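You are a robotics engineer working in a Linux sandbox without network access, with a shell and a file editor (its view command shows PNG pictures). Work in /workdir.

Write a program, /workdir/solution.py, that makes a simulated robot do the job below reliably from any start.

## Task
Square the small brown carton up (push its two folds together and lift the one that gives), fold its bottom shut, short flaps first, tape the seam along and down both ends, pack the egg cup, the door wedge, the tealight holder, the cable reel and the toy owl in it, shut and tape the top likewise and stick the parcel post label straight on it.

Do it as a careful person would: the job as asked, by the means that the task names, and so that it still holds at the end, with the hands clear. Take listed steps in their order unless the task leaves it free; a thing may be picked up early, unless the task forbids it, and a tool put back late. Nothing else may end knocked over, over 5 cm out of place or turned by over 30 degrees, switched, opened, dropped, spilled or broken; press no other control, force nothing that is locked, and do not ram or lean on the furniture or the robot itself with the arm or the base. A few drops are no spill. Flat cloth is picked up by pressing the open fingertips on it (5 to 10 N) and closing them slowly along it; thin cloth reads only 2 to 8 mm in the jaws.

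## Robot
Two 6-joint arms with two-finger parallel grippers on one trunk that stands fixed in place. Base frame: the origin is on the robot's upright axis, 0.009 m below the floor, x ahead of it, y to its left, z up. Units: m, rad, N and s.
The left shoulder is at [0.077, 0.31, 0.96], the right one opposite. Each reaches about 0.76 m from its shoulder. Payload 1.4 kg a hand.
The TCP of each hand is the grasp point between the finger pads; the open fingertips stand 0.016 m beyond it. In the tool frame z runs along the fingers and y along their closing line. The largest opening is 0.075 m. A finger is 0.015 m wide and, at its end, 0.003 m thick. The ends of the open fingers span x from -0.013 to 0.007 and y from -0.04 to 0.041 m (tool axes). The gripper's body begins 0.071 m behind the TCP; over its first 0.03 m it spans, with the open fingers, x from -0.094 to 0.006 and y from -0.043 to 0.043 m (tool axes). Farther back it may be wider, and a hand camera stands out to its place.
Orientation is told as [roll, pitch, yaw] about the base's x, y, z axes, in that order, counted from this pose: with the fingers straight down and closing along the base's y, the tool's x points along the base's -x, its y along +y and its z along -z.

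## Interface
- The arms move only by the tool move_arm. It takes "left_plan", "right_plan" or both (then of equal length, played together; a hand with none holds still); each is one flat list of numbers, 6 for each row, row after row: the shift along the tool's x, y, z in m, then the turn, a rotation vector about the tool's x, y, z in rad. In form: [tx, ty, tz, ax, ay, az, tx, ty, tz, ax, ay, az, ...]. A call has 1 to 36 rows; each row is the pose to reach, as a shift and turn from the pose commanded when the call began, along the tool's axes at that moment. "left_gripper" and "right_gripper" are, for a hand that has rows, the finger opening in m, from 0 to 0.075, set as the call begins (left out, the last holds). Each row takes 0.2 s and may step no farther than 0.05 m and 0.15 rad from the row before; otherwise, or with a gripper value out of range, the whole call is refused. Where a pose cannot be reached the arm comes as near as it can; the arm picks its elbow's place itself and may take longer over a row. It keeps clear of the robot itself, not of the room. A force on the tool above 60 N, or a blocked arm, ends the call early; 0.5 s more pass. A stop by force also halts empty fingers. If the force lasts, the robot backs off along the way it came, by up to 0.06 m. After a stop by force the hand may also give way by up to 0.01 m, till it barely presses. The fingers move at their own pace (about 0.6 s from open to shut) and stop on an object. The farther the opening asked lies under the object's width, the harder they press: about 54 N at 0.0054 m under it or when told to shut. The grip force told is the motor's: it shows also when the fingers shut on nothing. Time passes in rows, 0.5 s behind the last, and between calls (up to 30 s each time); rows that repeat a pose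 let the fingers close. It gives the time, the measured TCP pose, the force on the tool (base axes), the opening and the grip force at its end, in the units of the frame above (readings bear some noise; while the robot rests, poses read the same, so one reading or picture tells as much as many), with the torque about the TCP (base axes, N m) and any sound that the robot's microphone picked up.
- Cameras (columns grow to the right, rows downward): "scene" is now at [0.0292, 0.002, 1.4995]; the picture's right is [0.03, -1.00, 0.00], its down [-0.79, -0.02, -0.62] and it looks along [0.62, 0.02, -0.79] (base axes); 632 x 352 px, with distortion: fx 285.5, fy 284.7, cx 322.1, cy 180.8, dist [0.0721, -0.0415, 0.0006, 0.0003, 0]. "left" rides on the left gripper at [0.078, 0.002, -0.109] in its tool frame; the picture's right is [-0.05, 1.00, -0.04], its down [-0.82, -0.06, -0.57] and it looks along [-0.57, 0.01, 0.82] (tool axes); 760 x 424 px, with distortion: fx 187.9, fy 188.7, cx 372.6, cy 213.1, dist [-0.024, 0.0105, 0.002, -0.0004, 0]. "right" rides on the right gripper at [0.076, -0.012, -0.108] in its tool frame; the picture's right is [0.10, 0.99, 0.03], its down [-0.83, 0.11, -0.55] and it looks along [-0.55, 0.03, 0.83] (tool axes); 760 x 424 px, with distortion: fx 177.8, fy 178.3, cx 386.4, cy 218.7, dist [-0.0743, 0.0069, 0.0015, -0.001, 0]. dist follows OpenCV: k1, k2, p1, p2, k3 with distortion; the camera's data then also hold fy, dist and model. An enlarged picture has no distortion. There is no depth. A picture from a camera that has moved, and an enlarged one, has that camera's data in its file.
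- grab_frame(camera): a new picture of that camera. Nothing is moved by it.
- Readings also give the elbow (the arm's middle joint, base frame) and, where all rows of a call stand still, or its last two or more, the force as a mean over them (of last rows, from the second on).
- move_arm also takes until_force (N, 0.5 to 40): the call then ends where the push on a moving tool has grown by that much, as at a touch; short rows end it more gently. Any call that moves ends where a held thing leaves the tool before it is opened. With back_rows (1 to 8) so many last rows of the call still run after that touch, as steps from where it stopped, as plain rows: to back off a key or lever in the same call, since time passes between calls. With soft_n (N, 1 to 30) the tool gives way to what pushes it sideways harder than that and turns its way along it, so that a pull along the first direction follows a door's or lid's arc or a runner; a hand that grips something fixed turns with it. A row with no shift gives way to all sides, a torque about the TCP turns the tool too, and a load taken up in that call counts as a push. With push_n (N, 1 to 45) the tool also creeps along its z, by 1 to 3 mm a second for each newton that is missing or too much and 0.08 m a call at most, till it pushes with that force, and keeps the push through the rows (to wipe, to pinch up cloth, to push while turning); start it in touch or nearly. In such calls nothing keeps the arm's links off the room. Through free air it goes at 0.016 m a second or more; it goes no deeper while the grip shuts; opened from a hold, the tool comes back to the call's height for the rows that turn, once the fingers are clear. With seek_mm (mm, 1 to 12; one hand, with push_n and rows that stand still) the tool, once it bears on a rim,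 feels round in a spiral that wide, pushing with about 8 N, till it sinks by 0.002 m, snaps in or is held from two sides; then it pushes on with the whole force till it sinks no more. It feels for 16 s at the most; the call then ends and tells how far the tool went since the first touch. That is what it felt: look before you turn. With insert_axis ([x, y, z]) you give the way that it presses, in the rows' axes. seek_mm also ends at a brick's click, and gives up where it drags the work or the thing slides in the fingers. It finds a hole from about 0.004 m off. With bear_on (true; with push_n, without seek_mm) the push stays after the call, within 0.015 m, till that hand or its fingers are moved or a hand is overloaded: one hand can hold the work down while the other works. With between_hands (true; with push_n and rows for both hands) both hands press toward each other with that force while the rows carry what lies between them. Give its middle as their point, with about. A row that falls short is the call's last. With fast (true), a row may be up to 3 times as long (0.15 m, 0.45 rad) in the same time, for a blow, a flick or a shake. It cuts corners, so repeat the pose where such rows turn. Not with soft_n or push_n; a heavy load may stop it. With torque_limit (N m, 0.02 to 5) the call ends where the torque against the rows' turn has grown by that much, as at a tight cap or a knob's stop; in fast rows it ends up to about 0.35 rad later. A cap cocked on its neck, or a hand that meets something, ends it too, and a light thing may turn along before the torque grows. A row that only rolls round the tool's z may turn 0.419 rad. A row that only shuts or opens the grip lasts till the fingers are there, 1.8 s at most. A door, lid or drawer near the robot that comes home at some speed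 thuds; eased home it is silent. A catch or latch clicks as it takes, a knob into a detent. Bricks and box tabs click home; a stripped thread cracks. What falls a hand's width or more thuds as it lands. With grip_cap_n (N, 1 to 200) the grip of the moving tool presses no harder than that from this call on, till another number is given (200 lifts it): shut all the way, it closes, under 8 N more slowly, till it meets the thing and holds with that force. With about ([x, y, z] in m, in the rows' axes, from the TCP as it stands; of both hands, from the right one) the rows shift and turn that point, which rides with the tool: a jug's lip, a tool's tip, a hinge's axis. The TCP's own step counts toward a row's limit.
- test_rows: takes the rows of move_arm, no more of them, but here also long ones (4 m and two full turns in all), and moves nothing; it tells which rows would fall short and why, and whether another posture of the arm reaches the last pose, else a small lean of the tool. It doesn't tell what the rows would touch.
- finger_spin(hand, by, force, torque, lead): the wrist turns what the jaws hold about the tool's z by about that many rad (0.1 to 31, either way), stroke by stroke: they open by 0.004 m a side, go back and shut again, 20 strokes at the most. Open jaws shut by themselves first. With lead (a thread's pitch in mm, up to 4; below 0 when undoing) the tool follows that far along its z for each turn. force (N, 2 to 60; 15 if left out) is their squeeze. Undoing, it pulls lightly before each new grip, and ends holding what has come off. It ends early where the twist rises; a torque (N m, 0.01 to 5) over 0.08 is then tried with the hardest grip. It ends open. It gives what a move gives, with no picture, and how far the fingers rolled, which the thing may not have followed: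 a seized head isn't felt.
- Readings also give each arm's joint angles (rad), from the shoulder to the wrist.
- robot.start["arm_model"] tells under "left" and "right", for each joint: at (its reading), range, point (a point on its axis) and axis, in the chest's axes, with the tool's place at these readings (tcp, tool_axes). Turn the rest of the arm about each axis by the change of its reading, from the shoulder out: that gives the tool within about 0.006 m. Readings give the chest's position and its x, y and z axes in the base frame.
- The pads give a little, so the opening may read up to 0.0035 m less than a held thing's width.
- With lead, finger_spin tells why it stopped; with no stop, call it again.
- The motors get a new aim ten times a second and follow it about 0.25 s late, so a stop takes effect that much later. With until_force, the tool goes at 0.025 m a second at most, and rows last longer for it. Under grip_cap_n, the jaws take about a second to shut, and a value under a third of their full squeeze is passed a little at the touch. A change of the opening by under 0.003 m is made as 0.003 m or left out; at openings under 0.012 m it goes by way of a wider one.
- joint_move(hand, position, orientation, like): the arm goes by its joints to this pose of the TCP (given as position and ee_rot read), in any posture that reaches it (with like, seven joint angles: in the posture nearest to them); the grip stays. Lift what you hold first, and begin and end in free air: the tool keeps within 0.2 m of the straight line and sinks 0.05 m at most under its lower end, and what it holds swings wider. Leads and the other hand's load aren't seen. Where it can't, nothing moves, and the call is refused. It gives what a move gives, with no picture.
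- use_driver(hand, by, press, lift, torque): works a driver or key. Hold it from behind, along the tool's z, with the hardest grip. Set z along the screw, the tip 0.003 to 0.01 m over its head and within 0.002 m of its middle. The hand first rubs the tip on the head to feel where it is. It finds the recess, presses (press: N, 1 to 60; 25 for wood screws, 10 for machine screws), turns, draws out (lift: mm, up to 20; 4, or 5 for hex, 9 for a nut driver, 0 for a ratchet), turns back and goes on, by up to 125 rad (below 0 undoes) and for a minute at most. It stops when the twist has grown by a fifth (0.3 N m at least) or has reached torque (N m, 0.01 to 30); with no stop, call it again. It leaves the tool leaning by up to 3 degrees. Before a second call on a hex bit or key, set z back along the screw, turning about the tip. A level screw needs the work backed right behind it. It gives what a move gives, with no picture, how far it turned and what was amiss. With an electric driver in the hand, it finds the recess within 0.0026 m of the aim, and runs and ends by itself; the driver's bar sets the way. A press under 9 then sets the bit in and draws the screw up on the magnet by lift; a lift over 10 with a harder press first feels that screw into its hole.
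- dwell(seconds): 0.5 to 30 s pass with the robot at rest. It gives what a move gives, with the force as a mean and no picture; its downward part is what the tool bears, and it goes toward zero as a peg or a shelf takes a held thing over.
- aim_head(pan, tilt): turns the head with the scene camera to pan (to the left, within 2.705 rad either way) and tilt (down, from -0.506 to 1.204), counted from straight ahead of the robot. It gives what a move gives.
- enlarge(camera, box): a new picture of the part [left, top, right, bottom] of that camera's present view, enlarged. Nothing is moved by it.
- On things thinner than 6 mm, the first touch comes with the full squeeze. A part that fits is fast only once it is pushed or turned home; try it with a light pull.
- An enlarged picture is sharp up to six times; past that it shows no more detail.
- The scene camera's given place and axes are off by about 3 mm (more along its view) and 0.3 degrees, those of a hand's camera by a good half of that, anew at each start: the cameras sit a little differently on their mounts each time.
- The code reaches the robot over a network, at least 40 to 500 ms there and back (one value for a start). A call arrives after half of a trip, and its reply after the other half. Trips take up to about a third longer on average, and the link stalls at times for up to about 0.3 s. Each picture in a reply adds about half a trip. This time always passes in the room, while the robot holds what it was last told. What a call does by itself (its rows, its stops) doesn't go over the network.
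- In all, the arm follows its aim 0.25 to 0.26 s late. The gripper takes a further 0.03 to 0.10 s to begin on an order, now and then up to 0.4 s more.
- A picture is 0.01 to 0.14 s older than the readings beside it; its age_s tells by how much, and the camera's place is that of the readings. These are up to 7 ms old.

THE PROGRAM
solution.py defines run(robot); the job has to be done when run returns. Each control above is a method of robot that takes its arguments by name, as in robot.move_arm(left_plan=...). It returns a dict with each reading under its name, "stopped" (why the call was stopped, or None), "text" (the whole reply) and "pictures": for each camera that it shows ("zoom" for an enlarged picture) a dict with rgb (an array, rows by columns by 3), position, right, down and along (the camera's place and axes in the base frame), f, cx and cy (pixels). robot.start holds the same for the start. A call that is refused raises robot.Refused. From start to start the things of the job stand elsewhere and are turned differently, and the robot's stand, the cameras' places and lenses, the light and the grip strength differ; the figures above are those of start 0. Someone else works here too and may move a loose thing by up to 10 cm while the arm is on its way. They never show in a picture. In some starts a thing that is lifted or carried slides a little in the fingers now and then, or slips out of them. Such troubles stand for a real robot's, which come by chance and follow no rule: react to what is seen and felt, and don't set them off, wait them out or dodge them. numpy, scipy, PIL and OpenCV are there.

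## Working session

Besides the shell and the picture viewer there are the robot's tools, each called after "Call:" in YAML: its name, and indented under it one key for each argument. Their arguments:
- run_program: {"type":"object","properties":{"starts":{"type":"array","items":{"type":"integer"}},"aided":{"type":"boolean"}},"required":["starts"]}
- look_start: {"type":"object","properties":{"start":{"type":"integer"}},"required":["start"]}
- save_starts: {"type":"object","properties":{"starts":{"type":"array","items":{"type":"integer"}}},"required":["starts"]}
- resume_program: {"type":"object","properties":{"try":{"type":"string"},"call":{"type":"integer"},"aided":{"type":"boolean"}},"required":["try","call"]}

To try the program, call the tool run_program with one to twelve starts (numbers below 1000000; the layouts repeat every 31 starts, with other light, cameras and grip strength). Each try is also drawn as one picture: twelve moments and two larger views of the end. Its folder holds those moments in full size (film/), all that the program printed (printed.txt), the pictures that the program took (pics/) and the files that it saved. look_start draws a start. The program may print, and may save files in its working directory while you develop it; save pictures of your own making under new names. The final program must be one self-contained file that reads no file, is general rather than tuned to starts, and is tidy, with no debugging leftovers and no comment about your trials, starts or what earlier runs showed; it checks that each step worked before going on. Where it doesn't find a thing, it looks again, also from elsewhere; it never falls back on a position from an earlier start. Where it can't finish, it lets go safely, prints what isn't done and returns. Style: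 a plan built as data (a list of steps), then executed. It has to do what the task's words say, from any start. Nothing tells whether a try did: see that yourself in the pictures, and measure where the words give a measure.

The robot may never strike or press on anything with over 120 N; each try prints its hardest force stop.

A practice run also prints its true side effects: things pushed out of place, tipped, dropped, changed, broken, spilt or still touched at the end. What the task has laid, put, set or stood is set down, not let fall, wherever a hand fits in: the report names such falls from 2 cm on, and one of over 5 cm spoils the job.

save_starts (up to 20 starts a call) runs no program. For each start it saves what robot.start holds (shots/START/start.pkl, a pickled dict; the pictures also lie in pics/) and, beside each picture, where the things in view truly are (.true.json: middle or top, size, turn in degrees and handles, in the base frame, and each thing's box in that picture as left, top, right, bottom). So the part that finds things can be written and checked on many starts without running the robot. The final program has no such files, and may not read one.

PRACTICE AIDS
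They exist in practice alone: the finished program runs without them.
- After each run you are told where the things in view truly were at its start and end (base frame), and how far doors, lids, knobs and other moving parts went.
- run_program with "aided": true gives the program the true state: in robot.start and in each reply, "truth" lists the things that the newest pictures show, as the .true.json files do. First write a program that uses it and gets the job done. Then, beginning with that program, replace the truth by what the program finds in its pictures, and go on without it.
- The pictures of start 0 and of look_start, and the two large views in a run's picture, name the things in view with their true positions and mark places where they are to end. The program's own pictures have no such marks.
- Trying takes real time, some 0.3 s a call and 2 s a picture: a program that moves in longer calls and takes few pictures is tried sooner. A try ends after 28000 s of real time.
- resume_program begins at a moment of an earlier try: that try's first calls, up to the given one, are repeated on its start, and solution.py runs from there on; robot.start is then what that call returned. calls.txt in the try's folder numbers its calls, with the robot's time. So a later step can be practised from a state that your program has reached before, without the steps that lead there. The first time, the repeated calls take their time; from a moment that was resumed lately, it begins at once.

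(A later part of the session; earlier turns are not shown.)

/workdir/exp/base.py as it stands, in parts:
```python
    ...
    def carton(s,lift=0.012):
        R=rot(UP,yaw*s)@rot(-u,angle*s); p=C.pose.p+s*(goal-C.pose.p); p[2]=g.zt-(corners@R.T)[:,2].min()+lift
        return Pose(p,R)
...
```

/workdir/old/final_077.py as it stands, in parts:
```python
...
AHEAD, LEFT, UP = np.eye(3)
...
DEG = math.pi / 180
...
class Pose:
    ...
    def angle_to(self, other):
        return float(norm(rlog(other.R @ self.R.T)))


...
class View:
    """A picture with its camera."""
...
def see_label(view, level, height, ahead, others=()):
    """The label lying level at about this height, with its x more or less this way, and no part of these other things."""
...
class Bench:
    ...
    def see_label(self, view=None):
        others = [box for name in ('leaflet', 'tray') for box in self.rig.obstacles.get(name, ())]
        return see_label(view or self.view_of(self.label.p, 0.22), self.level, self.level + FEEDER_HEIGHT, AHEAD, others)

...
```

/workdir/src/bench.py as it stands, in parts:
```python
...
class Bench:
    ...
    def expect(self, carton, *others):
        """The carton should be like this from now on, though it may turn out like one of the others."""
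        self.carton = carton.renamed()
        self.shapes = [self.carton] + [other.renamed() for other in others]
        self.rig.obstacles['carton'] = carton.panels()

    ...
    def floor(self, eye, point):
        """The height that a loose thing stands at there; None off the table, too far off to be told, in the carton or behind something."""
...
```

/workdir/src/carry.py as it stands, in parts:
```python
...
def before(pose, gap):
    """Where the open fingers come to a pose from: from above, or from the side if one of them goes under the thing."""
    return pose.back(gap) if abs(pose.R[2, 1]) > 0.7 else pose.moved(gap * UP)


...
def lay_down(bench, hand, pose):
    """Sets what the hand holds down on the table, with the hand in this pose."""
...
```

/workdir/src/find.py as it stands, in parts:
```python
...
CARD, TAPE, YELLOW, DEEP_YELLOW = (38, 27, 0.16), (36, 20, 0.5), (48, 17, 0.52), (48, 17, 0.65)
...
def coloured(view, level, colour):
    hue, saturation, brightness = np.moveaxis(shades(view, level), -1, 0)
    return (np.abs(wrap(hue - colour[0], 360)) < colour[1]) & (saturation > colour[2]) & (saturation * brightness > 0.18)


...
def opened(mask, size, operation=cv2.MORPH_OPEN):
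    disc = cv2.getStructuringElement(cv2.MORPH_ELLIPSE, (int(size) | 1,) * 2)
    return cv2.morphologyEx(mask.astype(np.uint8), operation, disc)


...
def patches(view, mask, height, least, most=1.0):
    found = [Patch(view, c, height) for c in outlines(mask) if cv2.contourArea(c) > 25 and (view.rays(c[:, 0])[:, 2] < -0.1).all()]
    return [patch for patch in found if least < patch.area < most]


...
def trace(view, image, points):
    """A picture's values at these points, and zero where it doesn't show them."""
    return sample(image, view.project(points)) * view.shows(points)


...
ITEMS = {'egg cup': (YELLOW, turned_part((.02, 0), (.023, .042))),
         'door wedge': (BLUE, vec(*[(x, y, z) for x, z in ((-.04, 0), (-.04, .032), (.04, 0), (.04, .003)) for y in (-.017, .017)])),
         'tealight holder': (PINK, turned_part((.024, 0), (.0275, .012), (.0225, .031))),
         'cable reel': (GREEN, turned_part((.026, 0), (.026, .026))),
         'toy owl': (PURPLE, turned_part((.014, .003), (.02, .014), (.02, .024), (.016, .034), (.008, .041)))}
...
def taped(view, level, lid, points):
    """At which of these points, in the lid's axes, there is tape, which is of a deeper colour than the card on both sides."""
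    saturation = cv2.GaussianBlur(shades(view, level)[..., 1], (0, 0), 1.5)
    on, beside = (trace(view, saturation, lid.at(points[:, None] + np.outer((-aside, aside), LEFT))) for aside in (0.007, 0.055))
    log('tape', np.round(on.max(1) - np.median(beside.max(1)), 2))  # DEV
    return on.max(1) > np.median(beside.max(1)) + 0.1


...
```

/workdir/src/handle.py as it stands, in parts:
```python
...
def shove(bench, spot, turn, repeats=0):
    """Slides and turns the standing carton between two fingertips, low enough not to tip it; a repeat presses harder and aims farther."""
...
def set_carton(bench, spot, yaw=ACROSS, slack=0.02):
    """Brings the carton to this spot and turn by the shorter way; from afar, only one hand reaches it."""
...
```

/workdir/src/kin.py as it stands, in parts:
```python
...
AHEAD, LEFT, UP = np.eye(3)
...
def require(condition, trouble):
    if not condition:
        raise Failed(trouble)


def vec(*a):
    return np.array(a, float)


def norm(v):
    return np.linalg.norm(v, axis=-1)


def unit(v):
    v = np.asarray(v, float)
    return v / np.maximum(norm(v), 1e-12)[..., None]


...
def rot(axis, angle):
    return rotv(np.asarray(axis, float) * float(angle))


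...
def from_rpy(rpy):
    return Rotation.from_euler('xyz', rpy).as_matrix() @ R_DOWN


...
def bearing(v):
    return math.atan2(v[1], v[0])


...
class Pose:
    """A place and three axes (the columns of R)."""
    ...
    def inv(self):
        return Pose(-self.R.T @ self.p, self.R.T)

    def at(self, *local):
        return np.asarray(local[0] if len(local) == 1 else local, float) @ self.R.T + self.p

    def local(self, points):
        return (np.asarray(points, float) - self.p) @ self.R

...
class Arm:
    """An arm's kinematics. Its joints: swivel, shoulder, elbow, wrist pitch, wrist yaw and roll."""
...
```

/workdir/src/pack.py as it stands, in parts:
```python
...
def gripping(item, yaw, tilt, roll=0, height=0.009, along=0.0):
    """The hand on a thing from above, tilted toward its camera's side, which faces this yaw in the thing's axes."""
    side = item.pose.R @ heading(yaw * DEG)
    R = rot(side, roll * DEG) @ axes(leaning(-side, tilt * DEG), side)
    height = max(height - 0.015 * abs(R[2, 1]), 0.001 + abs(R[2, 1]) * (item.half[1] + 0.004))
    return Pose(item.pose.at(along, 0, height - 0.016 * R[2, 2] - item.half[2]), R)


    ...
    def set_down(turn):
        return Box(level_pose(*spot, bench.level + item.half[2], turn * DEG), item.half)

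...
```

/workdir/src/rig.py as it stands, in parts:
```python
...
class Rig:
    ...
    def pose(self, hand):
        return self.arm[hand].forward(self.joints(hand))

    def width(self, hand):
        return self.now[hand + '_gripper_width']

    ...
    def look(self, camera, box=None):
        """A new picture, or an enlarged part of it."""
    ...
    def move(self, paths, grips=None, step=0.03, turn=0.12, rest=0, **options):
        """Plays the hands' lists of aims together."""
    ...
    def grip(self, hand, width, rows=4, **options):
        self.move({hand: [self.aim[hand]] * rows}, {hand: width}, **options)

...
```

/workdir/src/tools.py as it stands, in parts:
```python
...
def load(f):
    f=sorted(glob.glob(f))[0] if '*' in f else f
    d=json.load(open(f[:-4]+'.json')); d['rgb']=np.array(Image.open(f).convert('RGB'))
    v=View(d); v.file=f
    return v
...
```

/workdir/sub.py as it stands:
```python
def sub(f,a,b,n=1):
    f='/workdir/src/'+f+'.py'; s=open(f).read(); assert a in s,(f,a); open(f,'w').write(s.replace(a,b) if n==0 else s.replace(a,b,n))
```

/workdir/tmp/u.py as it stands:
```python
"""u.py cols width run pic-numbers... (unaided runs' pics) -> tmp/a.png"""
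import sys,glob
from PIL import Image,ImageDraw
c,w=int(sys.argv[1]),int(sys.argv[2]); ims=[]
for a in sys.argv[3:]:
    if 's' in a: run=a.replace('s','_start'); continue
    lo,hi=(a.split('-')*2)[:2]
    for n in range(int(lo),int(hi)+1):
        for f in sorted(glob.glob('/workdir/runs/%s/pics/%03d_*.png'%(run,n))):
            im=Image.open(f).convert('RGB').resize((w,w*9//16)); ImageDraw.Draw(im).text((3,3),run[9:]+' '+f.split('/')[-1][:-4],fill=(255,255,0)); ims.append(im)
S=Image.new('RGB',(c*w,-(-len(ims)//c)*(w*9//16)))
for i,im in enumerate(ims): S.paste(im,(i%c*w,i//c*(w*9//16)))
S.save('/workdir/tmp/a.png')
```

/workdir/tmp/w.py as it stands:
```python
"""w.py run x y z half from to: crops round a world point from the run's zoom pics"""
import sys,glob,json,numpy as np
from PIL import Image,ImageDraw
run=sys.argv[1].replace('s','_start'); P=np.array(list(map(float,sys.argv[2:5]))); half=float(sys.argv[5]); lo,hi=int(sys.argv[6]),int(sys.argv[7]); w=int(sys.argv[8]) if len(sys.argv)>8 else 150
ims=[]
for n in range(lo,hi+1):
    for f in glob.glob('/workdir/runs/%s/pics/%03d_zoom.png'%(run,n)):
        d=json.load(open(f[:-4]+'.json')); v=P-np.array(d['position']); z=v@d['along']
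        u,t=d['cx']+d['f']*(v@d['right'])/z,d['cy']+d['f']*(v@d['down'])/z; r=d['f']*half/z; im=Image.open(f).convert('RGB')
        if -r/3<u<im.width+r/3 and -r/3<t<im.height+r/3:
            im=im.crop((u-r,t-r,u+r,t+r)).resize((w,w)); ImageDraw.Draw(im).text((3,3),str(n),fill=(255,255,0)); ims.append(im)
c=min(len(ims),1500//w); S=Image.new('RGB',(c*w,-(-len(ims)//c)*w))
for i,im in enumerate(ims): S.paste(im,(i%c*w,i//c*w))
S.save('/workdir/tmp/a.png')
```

```bash
cd /workdir; sed -n '346,366p' runs/077_start1125/calls.txt | tr '\n' ';'; echo; grep -h "pass over" runs/07[0-5]_start*/log.txt | wc -l; for f in runs/0[67][0-9]_start*/log.txt; do awk -v f=$f '/=====/{s=$0} /pass over/ && s ~ /egg cup/ {print f, $0}' $f; done | sed 's/runs.//;s/.log.txt//' | tail -32 | cut -c1-90; grep -n -A7 "^ITEMS" src/*.py | cut -c1-190
```

```text
346 1182.7 s move_arm;347 1182.9 s grab_frame;348 1184.6 s move_arm;349 1185.8 s move_arm;350 1187.6 s move_arm;351 1192.0 s move_arm;352 1194.1 s move_arm;353 1196.1 s move_arm;354 1198.5 s move_arm;355 1199.9 s move_arm;356 1201.7 s move_arm;357 1203.7 s move_arm;358 1211.6 s move_arm;359 1211.9 s enlarge;360 1212.3 s enlarge;361 1212.8 s enlarge;362 1221.5 s move_arm;363 1226.1 s move_arm;364 1226.5 s grab_frame;365 1234.6 s move_arm;366 1239.3 s move_arm;
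204
072_start1012 pass over left (240, 16, 0) [0.38 0.81]
072_start1013 pass over left (135, 16, 0) [0.11 0.32]
072_start1015 pass over left (165, 22, 0) [0.09 2.08]
072_start1016 pass over left (105, 16, 0) [0.01 0.13]
072_start1017 pass over left (120, 22, 0) [0.08 3.94]
072_start1018 pass over left (150, 34, 0) [1.19 1.  ]
072_start1019 pass over left (75, 16, 0) [1.01 1.35]
072_start1020 pass over left (210, 16, 0) [   0.01 1300.01]
072_start1022 pass over left (150, 16, 0) [ 0.08 12.83]
072_start1023 pass over left (165, 22, 0) [0.17 1.67]
074_start1024 pass over left (240, 16, 0) [0.73 3.47]
074_start1025 pass over left (90, 16, 0) [0.01 0.19]
074_start1026 pass over left (90, 16, 0) [ 1.01 11.97]
074_start1027 pass over left (180, 16, 0) [0.01 0.4 ]
074_start1028 pass over left (135, 22, 0) [1.04 3.63]
074_start1029 pass over left (150, 28, 0) [1.13 1.32]
074_start1030 pass over left (180, 16, 0) [0.01 0.25]
074_start1032 pass over left (120, 22, 0) [0.09 0.13]
074_start1037 pass over left (135, 40, 0) [0.65 0.29]
074_start1045 pass over left (195, 16, 0) [0.01 0.27]
075_start1054 pass over left (165, 28, 0) [0.35 1.92]
075_start1055 pass over left (105, 16, 0) [0.32 3.33]
075_start1061 pass over left (195, 16, 0) [0.01 0.25]
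075_start1063 pass over left (120, 22, 0) [0.09 0.13]
075_start1064 pass over left (30, -20, 0) [0.4  0.43]
075_start1065 pass over left (60, 16, 0) [0.01 0.15]
075_start1069 pass over left (165, 22, 0) [0.07 1.37]
075_start1070 pass over left (120, 16, 0) [0.72 0.81]
075_start1077 pass over left (135, 28, 0) [0.13 2.14]
075_start1078 pass over left (120, 16, 0) [0.01 0.15]
075_start1079 pass over left (120, 22, 0) [0.08 5.04]
075_start1080 pass over left (150, 34, 0) [1.19 1.09]
src/find.py:198:ITEMS = {'egg cup': (YELLOW, turned_part((.02, 0), (.023, .042))),
src/find.py-199-         'door wedge': (BLUE, vec(*[(x, y, z) for x, z in ((-.04, 0), (-.04, .032), (.04, 0), (.04, .003)) for y in (-.017, .017)])),
src/find.py-200-         'tealight holder': (PINK, turned_part((.024, 0), (.0275, .012), (.0225, .031))),
src/find.py-201-         'cable reel': (GREEN, turned_part((.026, 0), (.026, .026))),
src/find.py-202-         'toy owl': (PURPLE, turned_part((.014, .003), (.02, .014), (.02, .024), (.016, .034), (.008, .041)))}
src/find.py-203-
src/find.py-204-
src/find.py-205-def see_item(view, level, name, floor, like=None):
```

```bash
cd /workdir && cat > solution.py <<'E'
import numpy as np
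from scipy.spatial.transform import Rotation as Ro
def run(robot):
    def show(tag, r):
        print(tag, np.round(r['left_position'], 4), np.round(r['left_ee_rot'], 2), r['left_gripper_width'], r['left_wrist_force'])
        a = robot.grab_frame(camera='left')
        print('   ', [{k: v for k, v in t.items() if k != 'box'} for t in a['truth'] if 'egg' in str(t)][:1])
        robot.enlarge(camera='scene', box=[200, 100, 440, 235])
    r = robot.start
    show('start', r)
    R = Ro.from_euler('xyz', r['left_ee_rot']).as_matrix() @ np.diag([-1, 1, -1])
    show('open', robot.move_arm(left_plan=[0.0] * 24, left_gripper=min(0.075, r['left_gripper_width'] + 0.033)))
    up = R.T @ [0, 0, 1]
    show('lift', robot.move_arm(left_plan=[float(v) for k in range(1, 7) for v in (*(up * 0.0128 * k), 0, 0, 0)]))
E
```

```text
(no output)
```

Call:
resume_program:
  try: "077_start1125"
  call: 355
  aided: true

```text
start 1125: the program ran to its end; ended at 1207 s after 8 calls; force stops 0; side effects: order egg cup is still touched; picture: runs/078_start1125/film.png
truly, at the start (base frame, m): small brown carton middle [0.377, -0.269, 0.735], turned -77.0 degrees; egg cup middle [0.506, 0.015, 0.759], turned 179.0 degrees; small brown carton inside top [0.333, -0.279, 0.812], turned -77.0 degrees; door wedge middle [0.578, -0.016, 0.754], turned 75.0 degrees; tealight holder middle [0.408, -0.077, 0.753], turned -83.0 degrees; cable reel middle [0.503, -0.077, 0.75], turned -20.0 degrees; toy owl middle [0.398, -0.005, 0.756], turned 76.0 degrees; parcel post label middle [0.628, -0.236, 0.809], turned -86.0 degrees; small brown carton left wall middle [0.369, -0.235, 0.742], turned to 2.0 degrees (shut 90.0, open 0.0); small brown carton left bottom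 flap middle [0.286, -0.254, 0.742], turned to 0.0 degrees (shut 90.0, open 0.0); small brown carton front bottom flap middle [0.29, -0.289, 0.735], turned to 0.0 degrees (shut 90.0, open 0.0); small brown carton back wall middle [0.41, -0.416, 0.744], turned to 178.0 degrees (shut 90.0, open 0.0); small brown carton back bottom flap middle [0.323, -0.435, 0.744], turned to 0.0 degrees (shut 90.0, open 0.0); small brown carton left top flap middle [0.452, -0.217, 0.742], turned to 0.0 degrees (shut 90.0, open 0.0); small brown carton front top flap middle [0.464, -0.25, 0.735], turned to 0.0 degrees (shut 90.0, open 0.0); small brown carton back top flap middle [0.496, -0.396, 0.744], turned to 0.0 degrees (shut 90.0, open 0.0)
truly, at the end (base frame, m): small brown carton middle [0.308, -0.391, 0.786], turned 89.0 degrees; egg cup middle [0.366, -0.187, 0.806], turned 179.0 degrees; door wedge middle [0.578, -0.016, 0.754], turned 75.0 degrees; tealight holder middle [0.408, -0.077, 0.753], turned -83.0 degrees; cable reel middle [0.502, -0.047, 0.75], turned -22.0 degrees; toy owl middle [0.398, -0.005, 0.756], turned 76.0 degrees; parcel post label middle [0.628, -0.236, 0.809], turned -86.0 degrees; small brown carton right wall middle [0.386, -0.281, 0.786], turned to 90.2 degrees (shut 90.0, open 0.0); small brown carton right top flap middle [0.386, -0.281, 0.871], turned to 0.0 degrees (shut 90.0, open 0.0); small brown carton right bottom flap middle [0.385, -0.319, 0.739], turned to 90.0 degrees (shut 90.0, open 0.0); order tray middle [0.491, -0.025, 0.741], turned 88.0 degrees; small brown carton front top flap middle [0.309, -0.391, 0.875], turned to 1.2 degrees (shut 90.0, open 0.0); small brown carton back wall middle [0.461, -0.394, 0.786], turned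 to 89.8 degrees (shut 90.0, open 0.0); small brown carton back bottom flap middle [0.423, -0.394, 0.735], turned to 90.3 degrees (shut 90.0, open 0.0); small brown carton back top flap middle [0.462, -0.394, 0.875], turned to -0.8 degrees (shut 90.0, open 0.0); label feeder middle [0.654, -0.235, 0.771], turned -86.0 degrees
truly, parts that move: small brown carton left wall turns from 90 (shut) to 0 (open) degrees: 2 at the start, 2 to 135 on the way, 90.2 at the end; small brown carton left bottom flap turns from 90 (shut) to 0 (open) degrees: 0 at the start, -1.3 to 144.2 on the way, 90 at the end; small brown carton front bottom flap turns from 90 (shut) to 0 (open) degrees: 0 at the start, -0.8 to 90.3 on the way, 90.3 at the end; small brown carton back wall turns from 90 (shut) to 0 (open) degrees: 178 at the start, 45 to 178 on the way, 89.8 at the end; small brown carton back bottom flap turns from 90 (shut) to 0 (open) degrees: 0 at the start, -9.8 to 90.4 on the way, 90.3 at the end; small brown carton left top flap turns from 90 (shut) to 0 (open) degrees: 0 at the start, 0 to 0 on the way, -0 at the end; small brown carton front top flap turns from 90 (shut) to 0 (open) degrees: 0 at the start, -0.3 to 1.9 on the way, 1.2 at the end; small brown carton back top flap turns from 90 (shut) to 0 (open) degrees: 0 at the start, -11.3 to 1.4 on the way, -0.8 at the end
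start [ 0.3826 -0.1803  0.7731] [ 0.03 -0.39 -1.05] 0.0434 [-0.5, 1.8, 0.8]
    [{'name': 'egg cup', 'centre': [0.383, -0.179, 0.756], 'size': [0.045, 0.045, 0.043], 'yaw': 178.0, 'tilt': 1, 'foot_top_z': [0.734, 0.777]}]
open [ 0.3826 -0.1802  0.772 ] [ 0.03 -0.39 -1.04] 0.075 [-1.7, 1.7, 2.1]
    [{'name': 'egg cup', 'centre': [0.371, -0.185, 0.757], 'size': [0.045, 0.045, 0.043], 'yaw': 178.0, 'tilt': 6, 'foot_top_z': [0.732, 0.781]}]
lift [ 0.3807 -0.1786  0.8262] [ 0.03 -0.39 -1.04] 0.075 [-1.8, 1.4, -0.2]
    [{'name': 'egg cup', 'centre': [0.366, -0.187, 0.806], 'size': [0.045, 0.045, 0.043], 'yaw': 179.0, 'tilt': 7, 'foot_top_z': [0.781, 0.831]}]
```

```bash
cd /workdir && cp old/final_077.py solution.py; ls runs/078_start1125/pics | grep png | tr '\n' ' '; python3 tmp/u.py 2 600 078s1125 1-999
```

```text
408_left.png 409_zoom.png 411_left.png 412_zoom.png 414_left.png 415_zoom.png 
```

View /workdir/tmp/a.png

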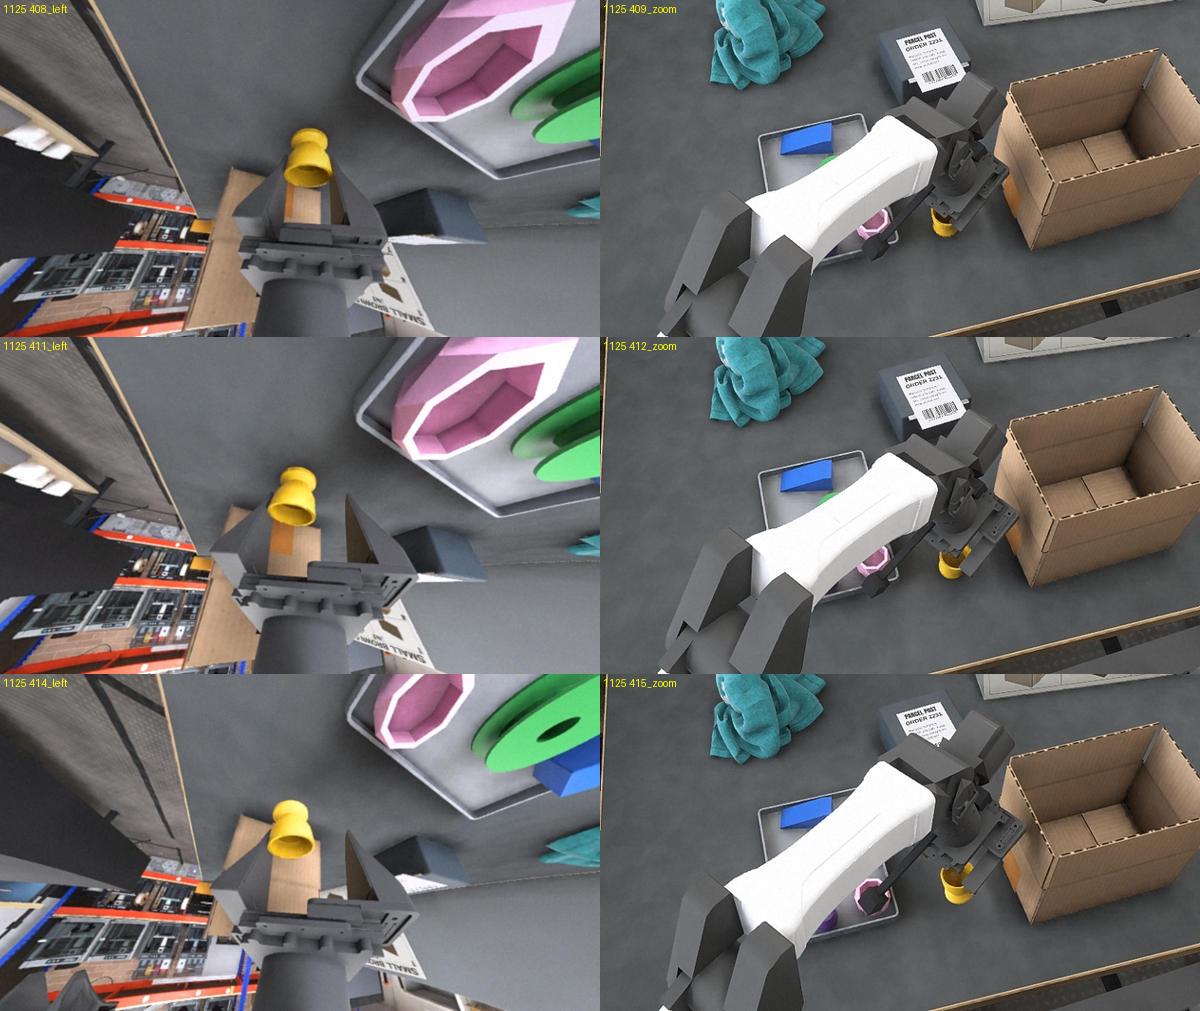

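```bash
cd /workdir && cat > solution.py <<'E'
import numpy as np
from scipy.spatial.transform import Rotation as Ro
def run(robot):
    def show(tag, r):
        a = robot.grab_frame(camera='left')
        t = [t for t in a['truth'] if t['name'] == 'egg cup']
        print(tag, np.round(r['left_position'], 3), r['left_gripper_width'], r['stopped'], t and (t[0]['centre'], t[0]['tilt']))
    r = robot.start
    R = Ro.from_euler('xyz', r['left_ee_rot']).as_matrix() @ np.diag([-1, 1, -1])
    up = R.T @ [0, 0, 1]; y = np.array([0, 1., 0]); x = np.cross(y, up)
    def go(tag, *rows, **k):
        show(tag, robot.move_arm(left_plan=[float(v) for row in rows for v in (np.r_[row, 0, 0, 0] if len(row) == 3 else row)], **k))
    z = np.zeros(3)
    go('open', z, z, z, z, left_gripper=0.075)
    go('shut', z, z, z, z, z, z, z, left_gripper=0.0, grip_cap_n=5)
    go('open', z, z, z, z, left_gripper=0.075, grip_cap_n=200)
    go('down', -up * .006, -up * .012, -up * .018, -up * .018)
    go('side', -y * .006, -y * .012, -y * .012)
    go('back', y * .006, y * .012, y * .012)
    go('x', x * .01, x * .02, x * .03, x * .04, x * .04)
    go('up', up * .015, up * .03, up * .045, up * .045)
    robot.aim_head(pan=2.6, tilt=-.5)
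E
```

```text
(no output)
```

Call:
resume_program:
  try: "077_start1125"
  call: 355
  aided: true

```text
start 1125: the program ran to its end; ended at 1222 s after 17 calls; force stops 0; side effects: none; picture: runs/079_start1125/film.png
truly, at the start (base frame, m): small brown carton middle [0.377, -0.269, 0.735], turned -77.0 degrees; egg cup middle [0.506, 0.015, 0.759], turned 179.0 degrees; small brown carton inside top [0.333, -0.279, 0.812], turned -77.0 degrees; door wedge middle [0.578, -0.016, 0.754], turned 75.0 degrees; tealight holder middle [0.408, -0.077, 0.753], turned -83.0 degrees; cable reel middle [0.503, -0.077, 0.75], turned -20.0 degrees; toy owl middle [0.398, -0.005, 0.756], turned 76.0 degrees; parcel post label middle [0.628, -0.236, 0.809], turned -86.0 degrees; small brown carton left wall middle [0.369, -0.235, 0.742], turned to 2.0 degrees (shut 90.0, open 0.0); small brown carton left bottom flap middle [0.286, -0.254, 0.742], turned to 0.0 degrees (shut 90.0, open 0.0); small brown carton front bottom flap middle [0.29, -0.289, 0.735], turned to 0.0 degrees (shut 90.0, open 0.0); small brown carton back wall middle [0.41, -0.416, 0.744], turned to 178.0 degrees (shut 90.0, open 0.0); small brown carton back bottom flap middle [0.323, -0.435, 0.744], turned to 0.0 degrees (shut 90.0, open 0.0); small brown carton left top flap middle [0.452, -0.217, 0.742], turned to 0.0 degrees (shut 90.0, open 0.0); small brown carton front top flap middle [0.464, -0.25, 0.735], turned to 0.0 degrees (shut 90.0, open 0.0); small brown carton back top flap middle [0.496, -0.396, 0.744], turned to 0.0 degrees (shut 90.0, open 0.0)
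truly, at the end (base frame, m): small brown carton middle [0.308, -0.391, 0.786], turned 89.0 degrees; egg cup middle [0.387, -0.174, 0.755], turned -171.0 degrees; door wedge middle [0.578, -0.016, 0.754], turned 75.0 degrees; tealight holder middle [0.408, -0.077, 0.753], turned -83.0 degrees; cable reel middle [0.502, -0.047, 0.75], turned -22.0 degrees; parcel post label middle [0.628, -0.236, 0.809], turned -86.0 degrees; small brown carton right wall middle [0.386, -0.281, 0.786], turned to 90.2 degrees (shut 90.0, open 0.0); small brown carton right top flap middle [0.386, -0.281, 0.871], turned to 0.0 degrees (shut 90.0, open 0.0); order tray middle [0.491, -0.025, 0.741], turned 88.0 degrees; small brown carton front bottom flap middle [0.346, -0.392, 0.735], turned to 90.3 degrees (shut 90.0, open 0.0); small brown carton back wall middle [0.461, -0.394, 0.786], turned to 89.8 degrees (shut 90.0, open 0.0); small brown carton front top flap middle [0.309, -0.391, 0.875], turned to 1.2 degrees (shut 90.0, open 0.0); small brown carton back top flap middle [0.462, -0.394, 0.875], turned to -0.8 degrees (shut 90.0, open 0.0); label feeder middle [0.654, -0.235, 0.771], turned -86.0 degrees; small brown carton left top flap middle [0.383, -0.504, 0.871], turned to -0.0 degrees (shut 90.0, open 0.0); small brown carton left wall middle [0.383, -0.504, 0.786], turned to 90.2 degrees (shut 90.0, open 0.0)
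truly, parts that move: small brown carton left wall turns from 90 (shut) to 0 (open) degrees: 2 at the start, 2 to 90.2 on the way, 90.2 at the end; small brown carton left bottom flap turns from 90 (shut) to 0 (open) degrees: 0 at the start, 0 to 90 on the way, 90 at the end; small brown carton front bottom flap turns from 90 (shut) to 0 (open) degrees: 0 at the start, 0 to 90.3 on the way, 90.3 at the end; small brown carton back wall turns from 90 (shut) to 0 (open) degrees: 178 at the start, 89.8 to 178 on the way, 89.8 at the end; small brown carton back bottom flap turns from 90 (shut) to 0 (open) degrees: 0 at the start, 0 to 90.3 on the way, 90.3 at the end; small brown carton left top flap turns from 90 (shut) to 0 (open) degrees: 0 at the start, 0 to 0 on the way, -0 at the end; small brown carton front top flap turns from 90 (shut) to 0 (open) degrees: 0 at the start, 0 to 1.2 on the way, 1.2 at the end; small brown carton back top flap turns from 90 (shut) to 0 (open) degrees: 0 at the start, -0.8 to 0 on the way, -0.8 at the end
open [ 0.382 -0.18   0.772] 0.075 None ([0.371, -0.185, 0.757], 6)
shut [ 0.383 -0.181  0.772] 0.0434 None ([0.383, -0.179, 0.755], 0)
open [ 0.383 -0.18   0.77 ] 0.075 None ([0.387, -0.174, 0.755], 0)
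down [ 0.382 -0.181  0.756] 0.075 None ([0.387, -0.174, 0.755], 0)
side [ 0.38  -0.183  0.755] 0.0749 None ([0.387, -0.174, 0.755], 0)
back [ 0.383 -0.181  0.756] 0.075 None ([0.387, -0.174, 0.755], 0)
x [ 0.387 -0.187  0.756] 0.075 None ([0.387, -0.174, 0.755], 0)
up [ 0.384 -0.184  0.775] 0.075 None ([0.387, -0.174, 0.755], 0)
```

```bash
cd /workdir && cp old/final_077.py solution.py
ls runs/077_start1123/pics | grep png | sort -n | awk -F_ '$1>=880' | sed 's/.png//;s/_zoom/z/' | tr '\n' ' '; python3 tmp/w.py 077s1123 0.6 -0.154 0.814 0.12 905 1000 187
```

```text
881_right 883z 886z 890z 893z 894z 897z 903z 904z 905z 906z 907z 908z 912z 918z 919z 920z 921z 922z 923z 926z 932z 933z 934z 935z 936z 937z 940z 946z 947z 948z 949z 950z 951z 954z 960z 961z 962z 963z 964z 965z 968z 974z 975z 976z 977z 978z 979z 982z 989z 990z 991z 992z 995z 999z 1002z 1006z 1009z 1013z 1016z 1020z 1023z 1027z 1030z 1031z 1034z 1035_left 1043z 1044z 1061z 1064z 1065z 1078z 1079z 1080z 1081z 1083_right 1096z 
```

View /workdir/tmp/a.png

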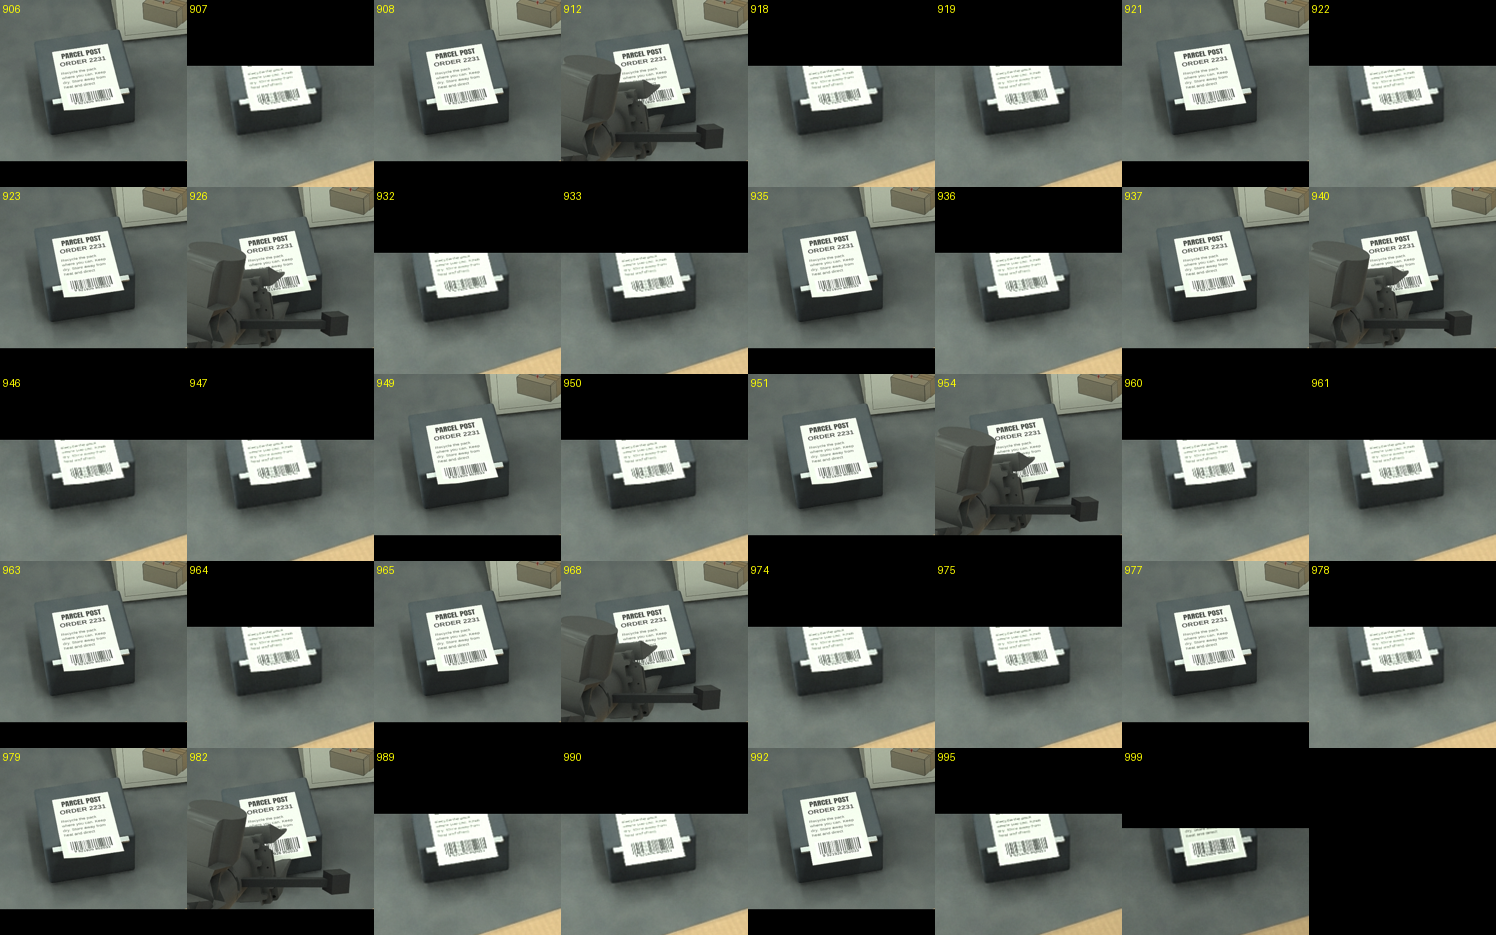

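```bash
cd /workdir && grep -n -A8 "^def coloured\|^def trace\|^def ring" src/*.py | cut -d: -f3- | cut -d- -f3- | cut -c1-170 | grep -v "^$"; grep -n "YELLOW" src/*.py | cut -c1-200; cat > tmp/t1.py <<'E'
import sys,json,runpy,numpy as np
from PIL import Image
g=runpy.run_path('/workdir/old/final_077.py'); globals().update(g)
def view(run,n):
    f='/workdir/runs/%s/pics/%s'%(run,n); d=json.load(open(f+'.json')); d['rgb']=np.array(Image.open(f+'.png').convert('RGB')); v=View(d); v.arms=(np.array([[0,0,5.]]),np.array([.01])); return v
level=0.739
l0=see_label(view('077_start1123','908_zoom'),level,level+.075,AHEAD)
for n in (912,926,940,954,968,982):
    l=see_label(view('077_start1123','%d_zoom'%n),level,level+.075,AHEAD); print(n,l and (np.round((l.p-l0.p)*1000),round(l.angle_to(l0)/DEG)))
E
python3 tmp/t1.py
```

```text
def coloured(view, level, colour):
    hue, saturation, brightness = np.moveaxis(shades(view, level), -1, 0)
    return (np.abs(wrap(hue - colour[0], 360)) < colour[1]) & (saturation > colour[2]) & (saturation * brightness > 0.18)
    _, saturation, brightness = np.moveaxis(shades(view, level), -1, 0)
    return (saturation < 0.15) & (brightness > min(1.6, 0.35 + 0.65 * np.percentile(brightness, 99.5)))
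def ring(radius, z, count=24):
    return np.array([radius * heading(a) + z * UP for a in np.arange(count) * 2 * math.pi / count])
    return Pose([x, y, z], rot(UP, yaw))
def trace(view, image, points):
    """A picture's values at these points, and zero where it doesn't show them."""
    return sample(image, view.project(points)) * view.shows(points)
    """The table's near right corner, with x across the table; its wooden edging is warmer than its top."""
    warm = cv2.GaussianBlur(shades(view, level)[..., 1] * coloured(view, level, (34, 35, 0)), (0, 0), 0.7)
src/find.py:6:CARD, TAPE, YELLOW, DEEP_YELLOW = (38, 27, 0.16), (36, 20, 0.5), (48, 17, 0.52), (48, 17, 0.65)
src/find.py:198:ITEMS = {'egg cup': (YELLOW, turned_part((.02, 0), (.023, .042))),
src/pack.py:114:    colour = DEEP_YELLOW if ITEMS[name][0] is YELLOW else ITEMS[name][0]
912 (array([ 14.,  -5., -13.]), 4)
926 (array([ 11.,  -4., -10.]), 3)
940 (array([ 14.,  -5., -13.]), 4)
954 (array([ 15.,  -5., -14.]), 4)
968 (array([ 11.,  -4., -10.]), 3)
982 (array([-15.,   1.,  14.]), 2)
```

```bash
cd /workdir && cat > tmp/e.py <<'E'
from sub import sub
sub('label', """    require(norm((bench.see_label() or label).p - label.p) < 0.015, 'the label has been moved')
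""", """    aside = np.cross((bench.see_label() or label).p - label.p, unit(label.p - bench.wide.pose.p))
    require(norm(aside) < 0.012 + 0.008 * bench.attempt, 'the label has been moved')
""")
sub('bench', "self.attempt, self.lane, self.alarm = 0, 0.0, Pose(np.zeros(3))", "self.attempt, self.lane, self.alarm, self.taped_end = 0, 0.0, Pose(np.zeros(3)), -LEFT")
sub('tape', """    lid = carton.lid()
    require(taped(""", """    lid = carton.lid()
    bench.taped_end = lid.R[:, 0]
    require(taped(""")
sub('handle', '''def half_turn(bench):
''', '''def taped_end(bench):
    """Which way the end with more tape on it faces; if both look alike, the one that was expected."""
    lid, line = bench.carton.lid(), np.outer((0.05, 0.065, 0.08, 0.095), AHEAD)
    surplus = sum(end * taped(bench.view, bench.level, lid, end * line).sum() for end in (1, -1))
    return lid.R[:, 0] * np.sign(surplus if abs(surplus) > 1 else lid.R[:, 0] @ bench.taped_end)


def half_turn(bench):
''')
sub('handle', """        lid = bench.carton.lid()
        end = max((1, -1), key=lambda end: taped(bench.view, bench.level, lid, np.outer((.05, .065, .08, .095), end * AHEAD)).sum())
        to_go = (bearing(end * lid.R[:, 0]) / DEG - 30) % 360 - 60
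        if to_go < 60:
            return set_carton(bench, bench.spot)
        shove(bench, bench.spot, ((132 if to_go > 150 else 42) - to_go) * DEG, max(0, count - 1))
""", """        bench.taped_end = taped_end(bench)
        to_go = (bearing(bench.taped_end) / DEG - 30) % 360 - 60
        if to_go < 60:
            return set_carton(bench, bench.spot)
        shove(bench, bench.spot, ((132 if to_go > 150 else 42) - to_go) * DEG, max(0, count - 1))
""")
sub('handle', """    bench.expect(cartons[-1])
    rig.move(ways, step=0.012, turn=0.09, rest=2)
""", """    bench.expect(cartons[-1])
    bench.taped_end = rot(UP, turn / 2) @ bench.taped_end
    rig.move(ways, step=0.012, turn=0.09, rest=2)
""")
sub('pack', """    colour = DEEP_YELLOW if ITEMS[name][0] is YELLOW else ITEMS[name][0]
    found = patches(view, opened(coloured(view, bench.level, colour), 3), floor[0, 2], 0.0003, 0.008)
""", """    found = patches(view, near_card(view, bench.level, name), floor[0, 2], 0.0003, 0.008)
""")
sub('pack', '''def pass_over(bench, name):
''', '''def near_card(view, level, name):
    """Where a hand's camera sees a thing's colour, told apart from the card round it."""
    return opened(coloured(view, level, DEEP_YELLOW if ITEMS[name][0] is YELLOW else ITEMS[name][0]), 3)


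def free_fingers(bench, hand, name, way):
    """If a thing that was set down by this way has clung to a finger, takes it down again and lets it go from a gentler grip."""
    rig, opening = bench.rig, min(0.075, bench.rig.width(hand))
    core = way[-1].local(bench.items[name].pose.p) + 0.011 * Arm.WAYS
    for _ in range(2):
        view = rig.look(hand)
        mask = near_card(view, bench.level, name).astype(np.float32)
        cover = max(trace(view, mask, rig.pose(hand).at(core + y * LEFT)).mean() for y in np.linspace(-0.016, 0.016, 5))
        log('clings?', name, '%.2f' % cover)  # DEV
        if cover < 0.85:
            return
        rig.move({hand: way}, step=0.012, rest=1)
        rig.grip(hand, 0, 7, grip_cap_n=5)
        rig.grip(hand, opening, grip_cap_n=14)
        rig.move({hand: way[::-1]}, step=0.015)


def pass_over(bench, name):
''')
sub('pack', """    lay_down(bench, hand, gripping(set_down(turn), *grip))
""", """    pose = gripping(set_down(turn), *grip)
    lay_down(bench, hand, pose)
    free_fingers(bench, hand, name, [before(pose, 0.075), pose])
""")
sub('pack', """        rig.move({'right': gone[::-1]}, step=0.015)
""", """        rig.move({'right': gone[::-1]}, step=0.015)
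    free_fingers(bench, 'right', name, way)
""")
E
PYTHONPATH=. python3 tmp/e.py; ./mk final; cp solution.py tmp/cand.py; cat > tmp/t2.py <<'E'
import sys,json,runpy,glob,numpy as np
from PIL import Image
g=runpy.run_path('/workdir/tmp/cand.py'); globals().update(g)
def view(f):
    d=json.load(open(f[:-4]+'.json')); d['rgb']=np.array(Image.open(f).convert('RGB')); v=View(d); v.arms=(np.array([[0,0,5.]]),np.array([.01])); return v
for f,p,r in (('078_start1125/pics/408',[0.3826,-0.1803,0.7731],[0.03,-0.39,-1.05]),('078_start1125/pics/414',[0.3807,-0.1786,0.8262],[0.03,-0.39,-1.04])):
    v=view('/workdir/runs/%s_left.png'%f); tcp=Pose(p,from_rpy(r)); mount=tcp.inv()*v.pose
    for f2 in (v,view('/workdir/runs/077_start1125/pics/397_left.png')):
        t=f2.pose*mount.inv(); mask=near_card(f2,0.734,'egg cup').astype(np.float32)
        print(f[-3:],[round(float(max(trace(f2,mask,t.at(c+0.011*Arm.WAYS+y*LEFT)).mean() for y in np.linspace(-.016,.016,5))),2) for c in (vec(.003,0,.007),vec(0,0,.004),vec(.005,0,.012))])
E
python3 tmp/t2.py
```

```text
408 [0.92, 0.99, 0.94]
408 [0.0, 0.0, 0.0]
414 [0.65, 0.77, 0.55]
414 [0.0, 0.0, 0.0]
```

```bash
cd /workdir && cat > tmp/t2.py <<'E'
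import sys,json,runpy,glob,numpy as np
from PIL import Image
g=runpy.run_path('/workdir/tmp/cand.py'); globals().update(g)
def view(f):
    d=json.load(open(f[:-4]+'.json')); d['rgb']=np.array(Image.open(f).convert('RGB')); v=View(d); v.arms=(np.array([[0,0,5.]]),np.array([.01])); return v
def cover(v,t,name,c,r): 
    mask=near_card(v,0.74,name).astype(np.float32)
    return round(float(max(trace(v,mask,t.at(c+r*Arm.WAYS+y*LEFT)).mean() for y in np.linspace(-.016,.016,5))),2)
v=view('/workdir/runs/078_start1125/pics/414_left.png'); tcp=Pose([0.3807,-0.1786,0.8262],from_rpy([0.03,-0.39,-1.04]))
print('pos',[[cover(v,tcp,'egg cup',c,r) for c in (vec(.003,0,.007),vec(-.003,0,.007),vec(0,0,.004),vec(.005,0,.012))] for r in (.007,.011)])
M={'left':Pose([0.078,0.002,-0.109],np.array([[-0.05,1,-0.04],[-0.82,-0.06,-0.57],[-0.57,0.01,0.82]]).T),'right':Pose([0.076,-0.012,-0.108],np.array([[0.1,.99,.03],[-0.83,0.11,-0.55],[-0.55,0.03,0.83]]).T)}
out=[]
for f in glob.glob('/workdir/runs/07[67]_*/pics/*_left.png')+glob.glob('/workdir/runs/07[67]_*/pics/*_right.png'):
    n=int(f.split('/')[-1].split('_')[0])
    if 400<n<680:
        v=view(f); t=v.pose*M[f.split('_')[-1][:-4]].inv()
        try: out.append(max((cover(v,t,name,vec(0,0,.006),.011),name,f[14:27]+f[32:]) for name in ITEMS))
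        except Exception as e: print('ERR',f,repr(e)[:80])
out.sort(reverse=True); print(len(out),out[:8],sum(o[0]>.2 for o in out))
E
python3 tmp/t2.py 2>&1 | tail; grep -n -A12 "^def shades" src/*.py | cut -d- -f3- | cut -c1-170
```

```text
pos [[0.66, 0.88, 0.85, 0.43], [0.65, 0.81, 0.77, 0.55]]
377 [(1.0, 'cable reel', '077_start1123/474_left.png'), (0.95, 'door wedge', '077_start1139/455_right.png'), (0.85, 'door wedge', '076_start1100/679_right.png'), (0.85, 'cable reel', '076_start1113/486_left.png'), (0.8, 'door wedge', '077_start1145/676_right.png'), (0.77, 'door wedge', '077_start1145/667_right.png'), (0.76, 'tealight holder', '077_start1119/406_left.png'), (0.72, 'tealight holder', '077_start1136/405_left.png')] 30
src/find.py:10:def shades(view, level):
    """Hue, saturation and brightness, with the table taken for grey."""
    if not hasattr(view, 'shades'):
        rgb, grey = cv2.GaussianBlur(view.rgb.astype(np.float32), (0, 0), 0.7), table_colour(view, level)
        view.shades = cv2.cvtColor(np.minimum(rgb / grey, 255 / grey.max()).astype(np.float32), cv2.COLOR_RGB2HSV)
    return view.shades


def coloured(view, level, colour):
    hue, saturation, brightness = np.moveaxis(shades(view, level), -1, 0)
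    return (np.abs(wrap(hue - colour[0], 360)) < colour[1]) & (saturation > colour[2]) & (saturation * brightness > 0.18)
```

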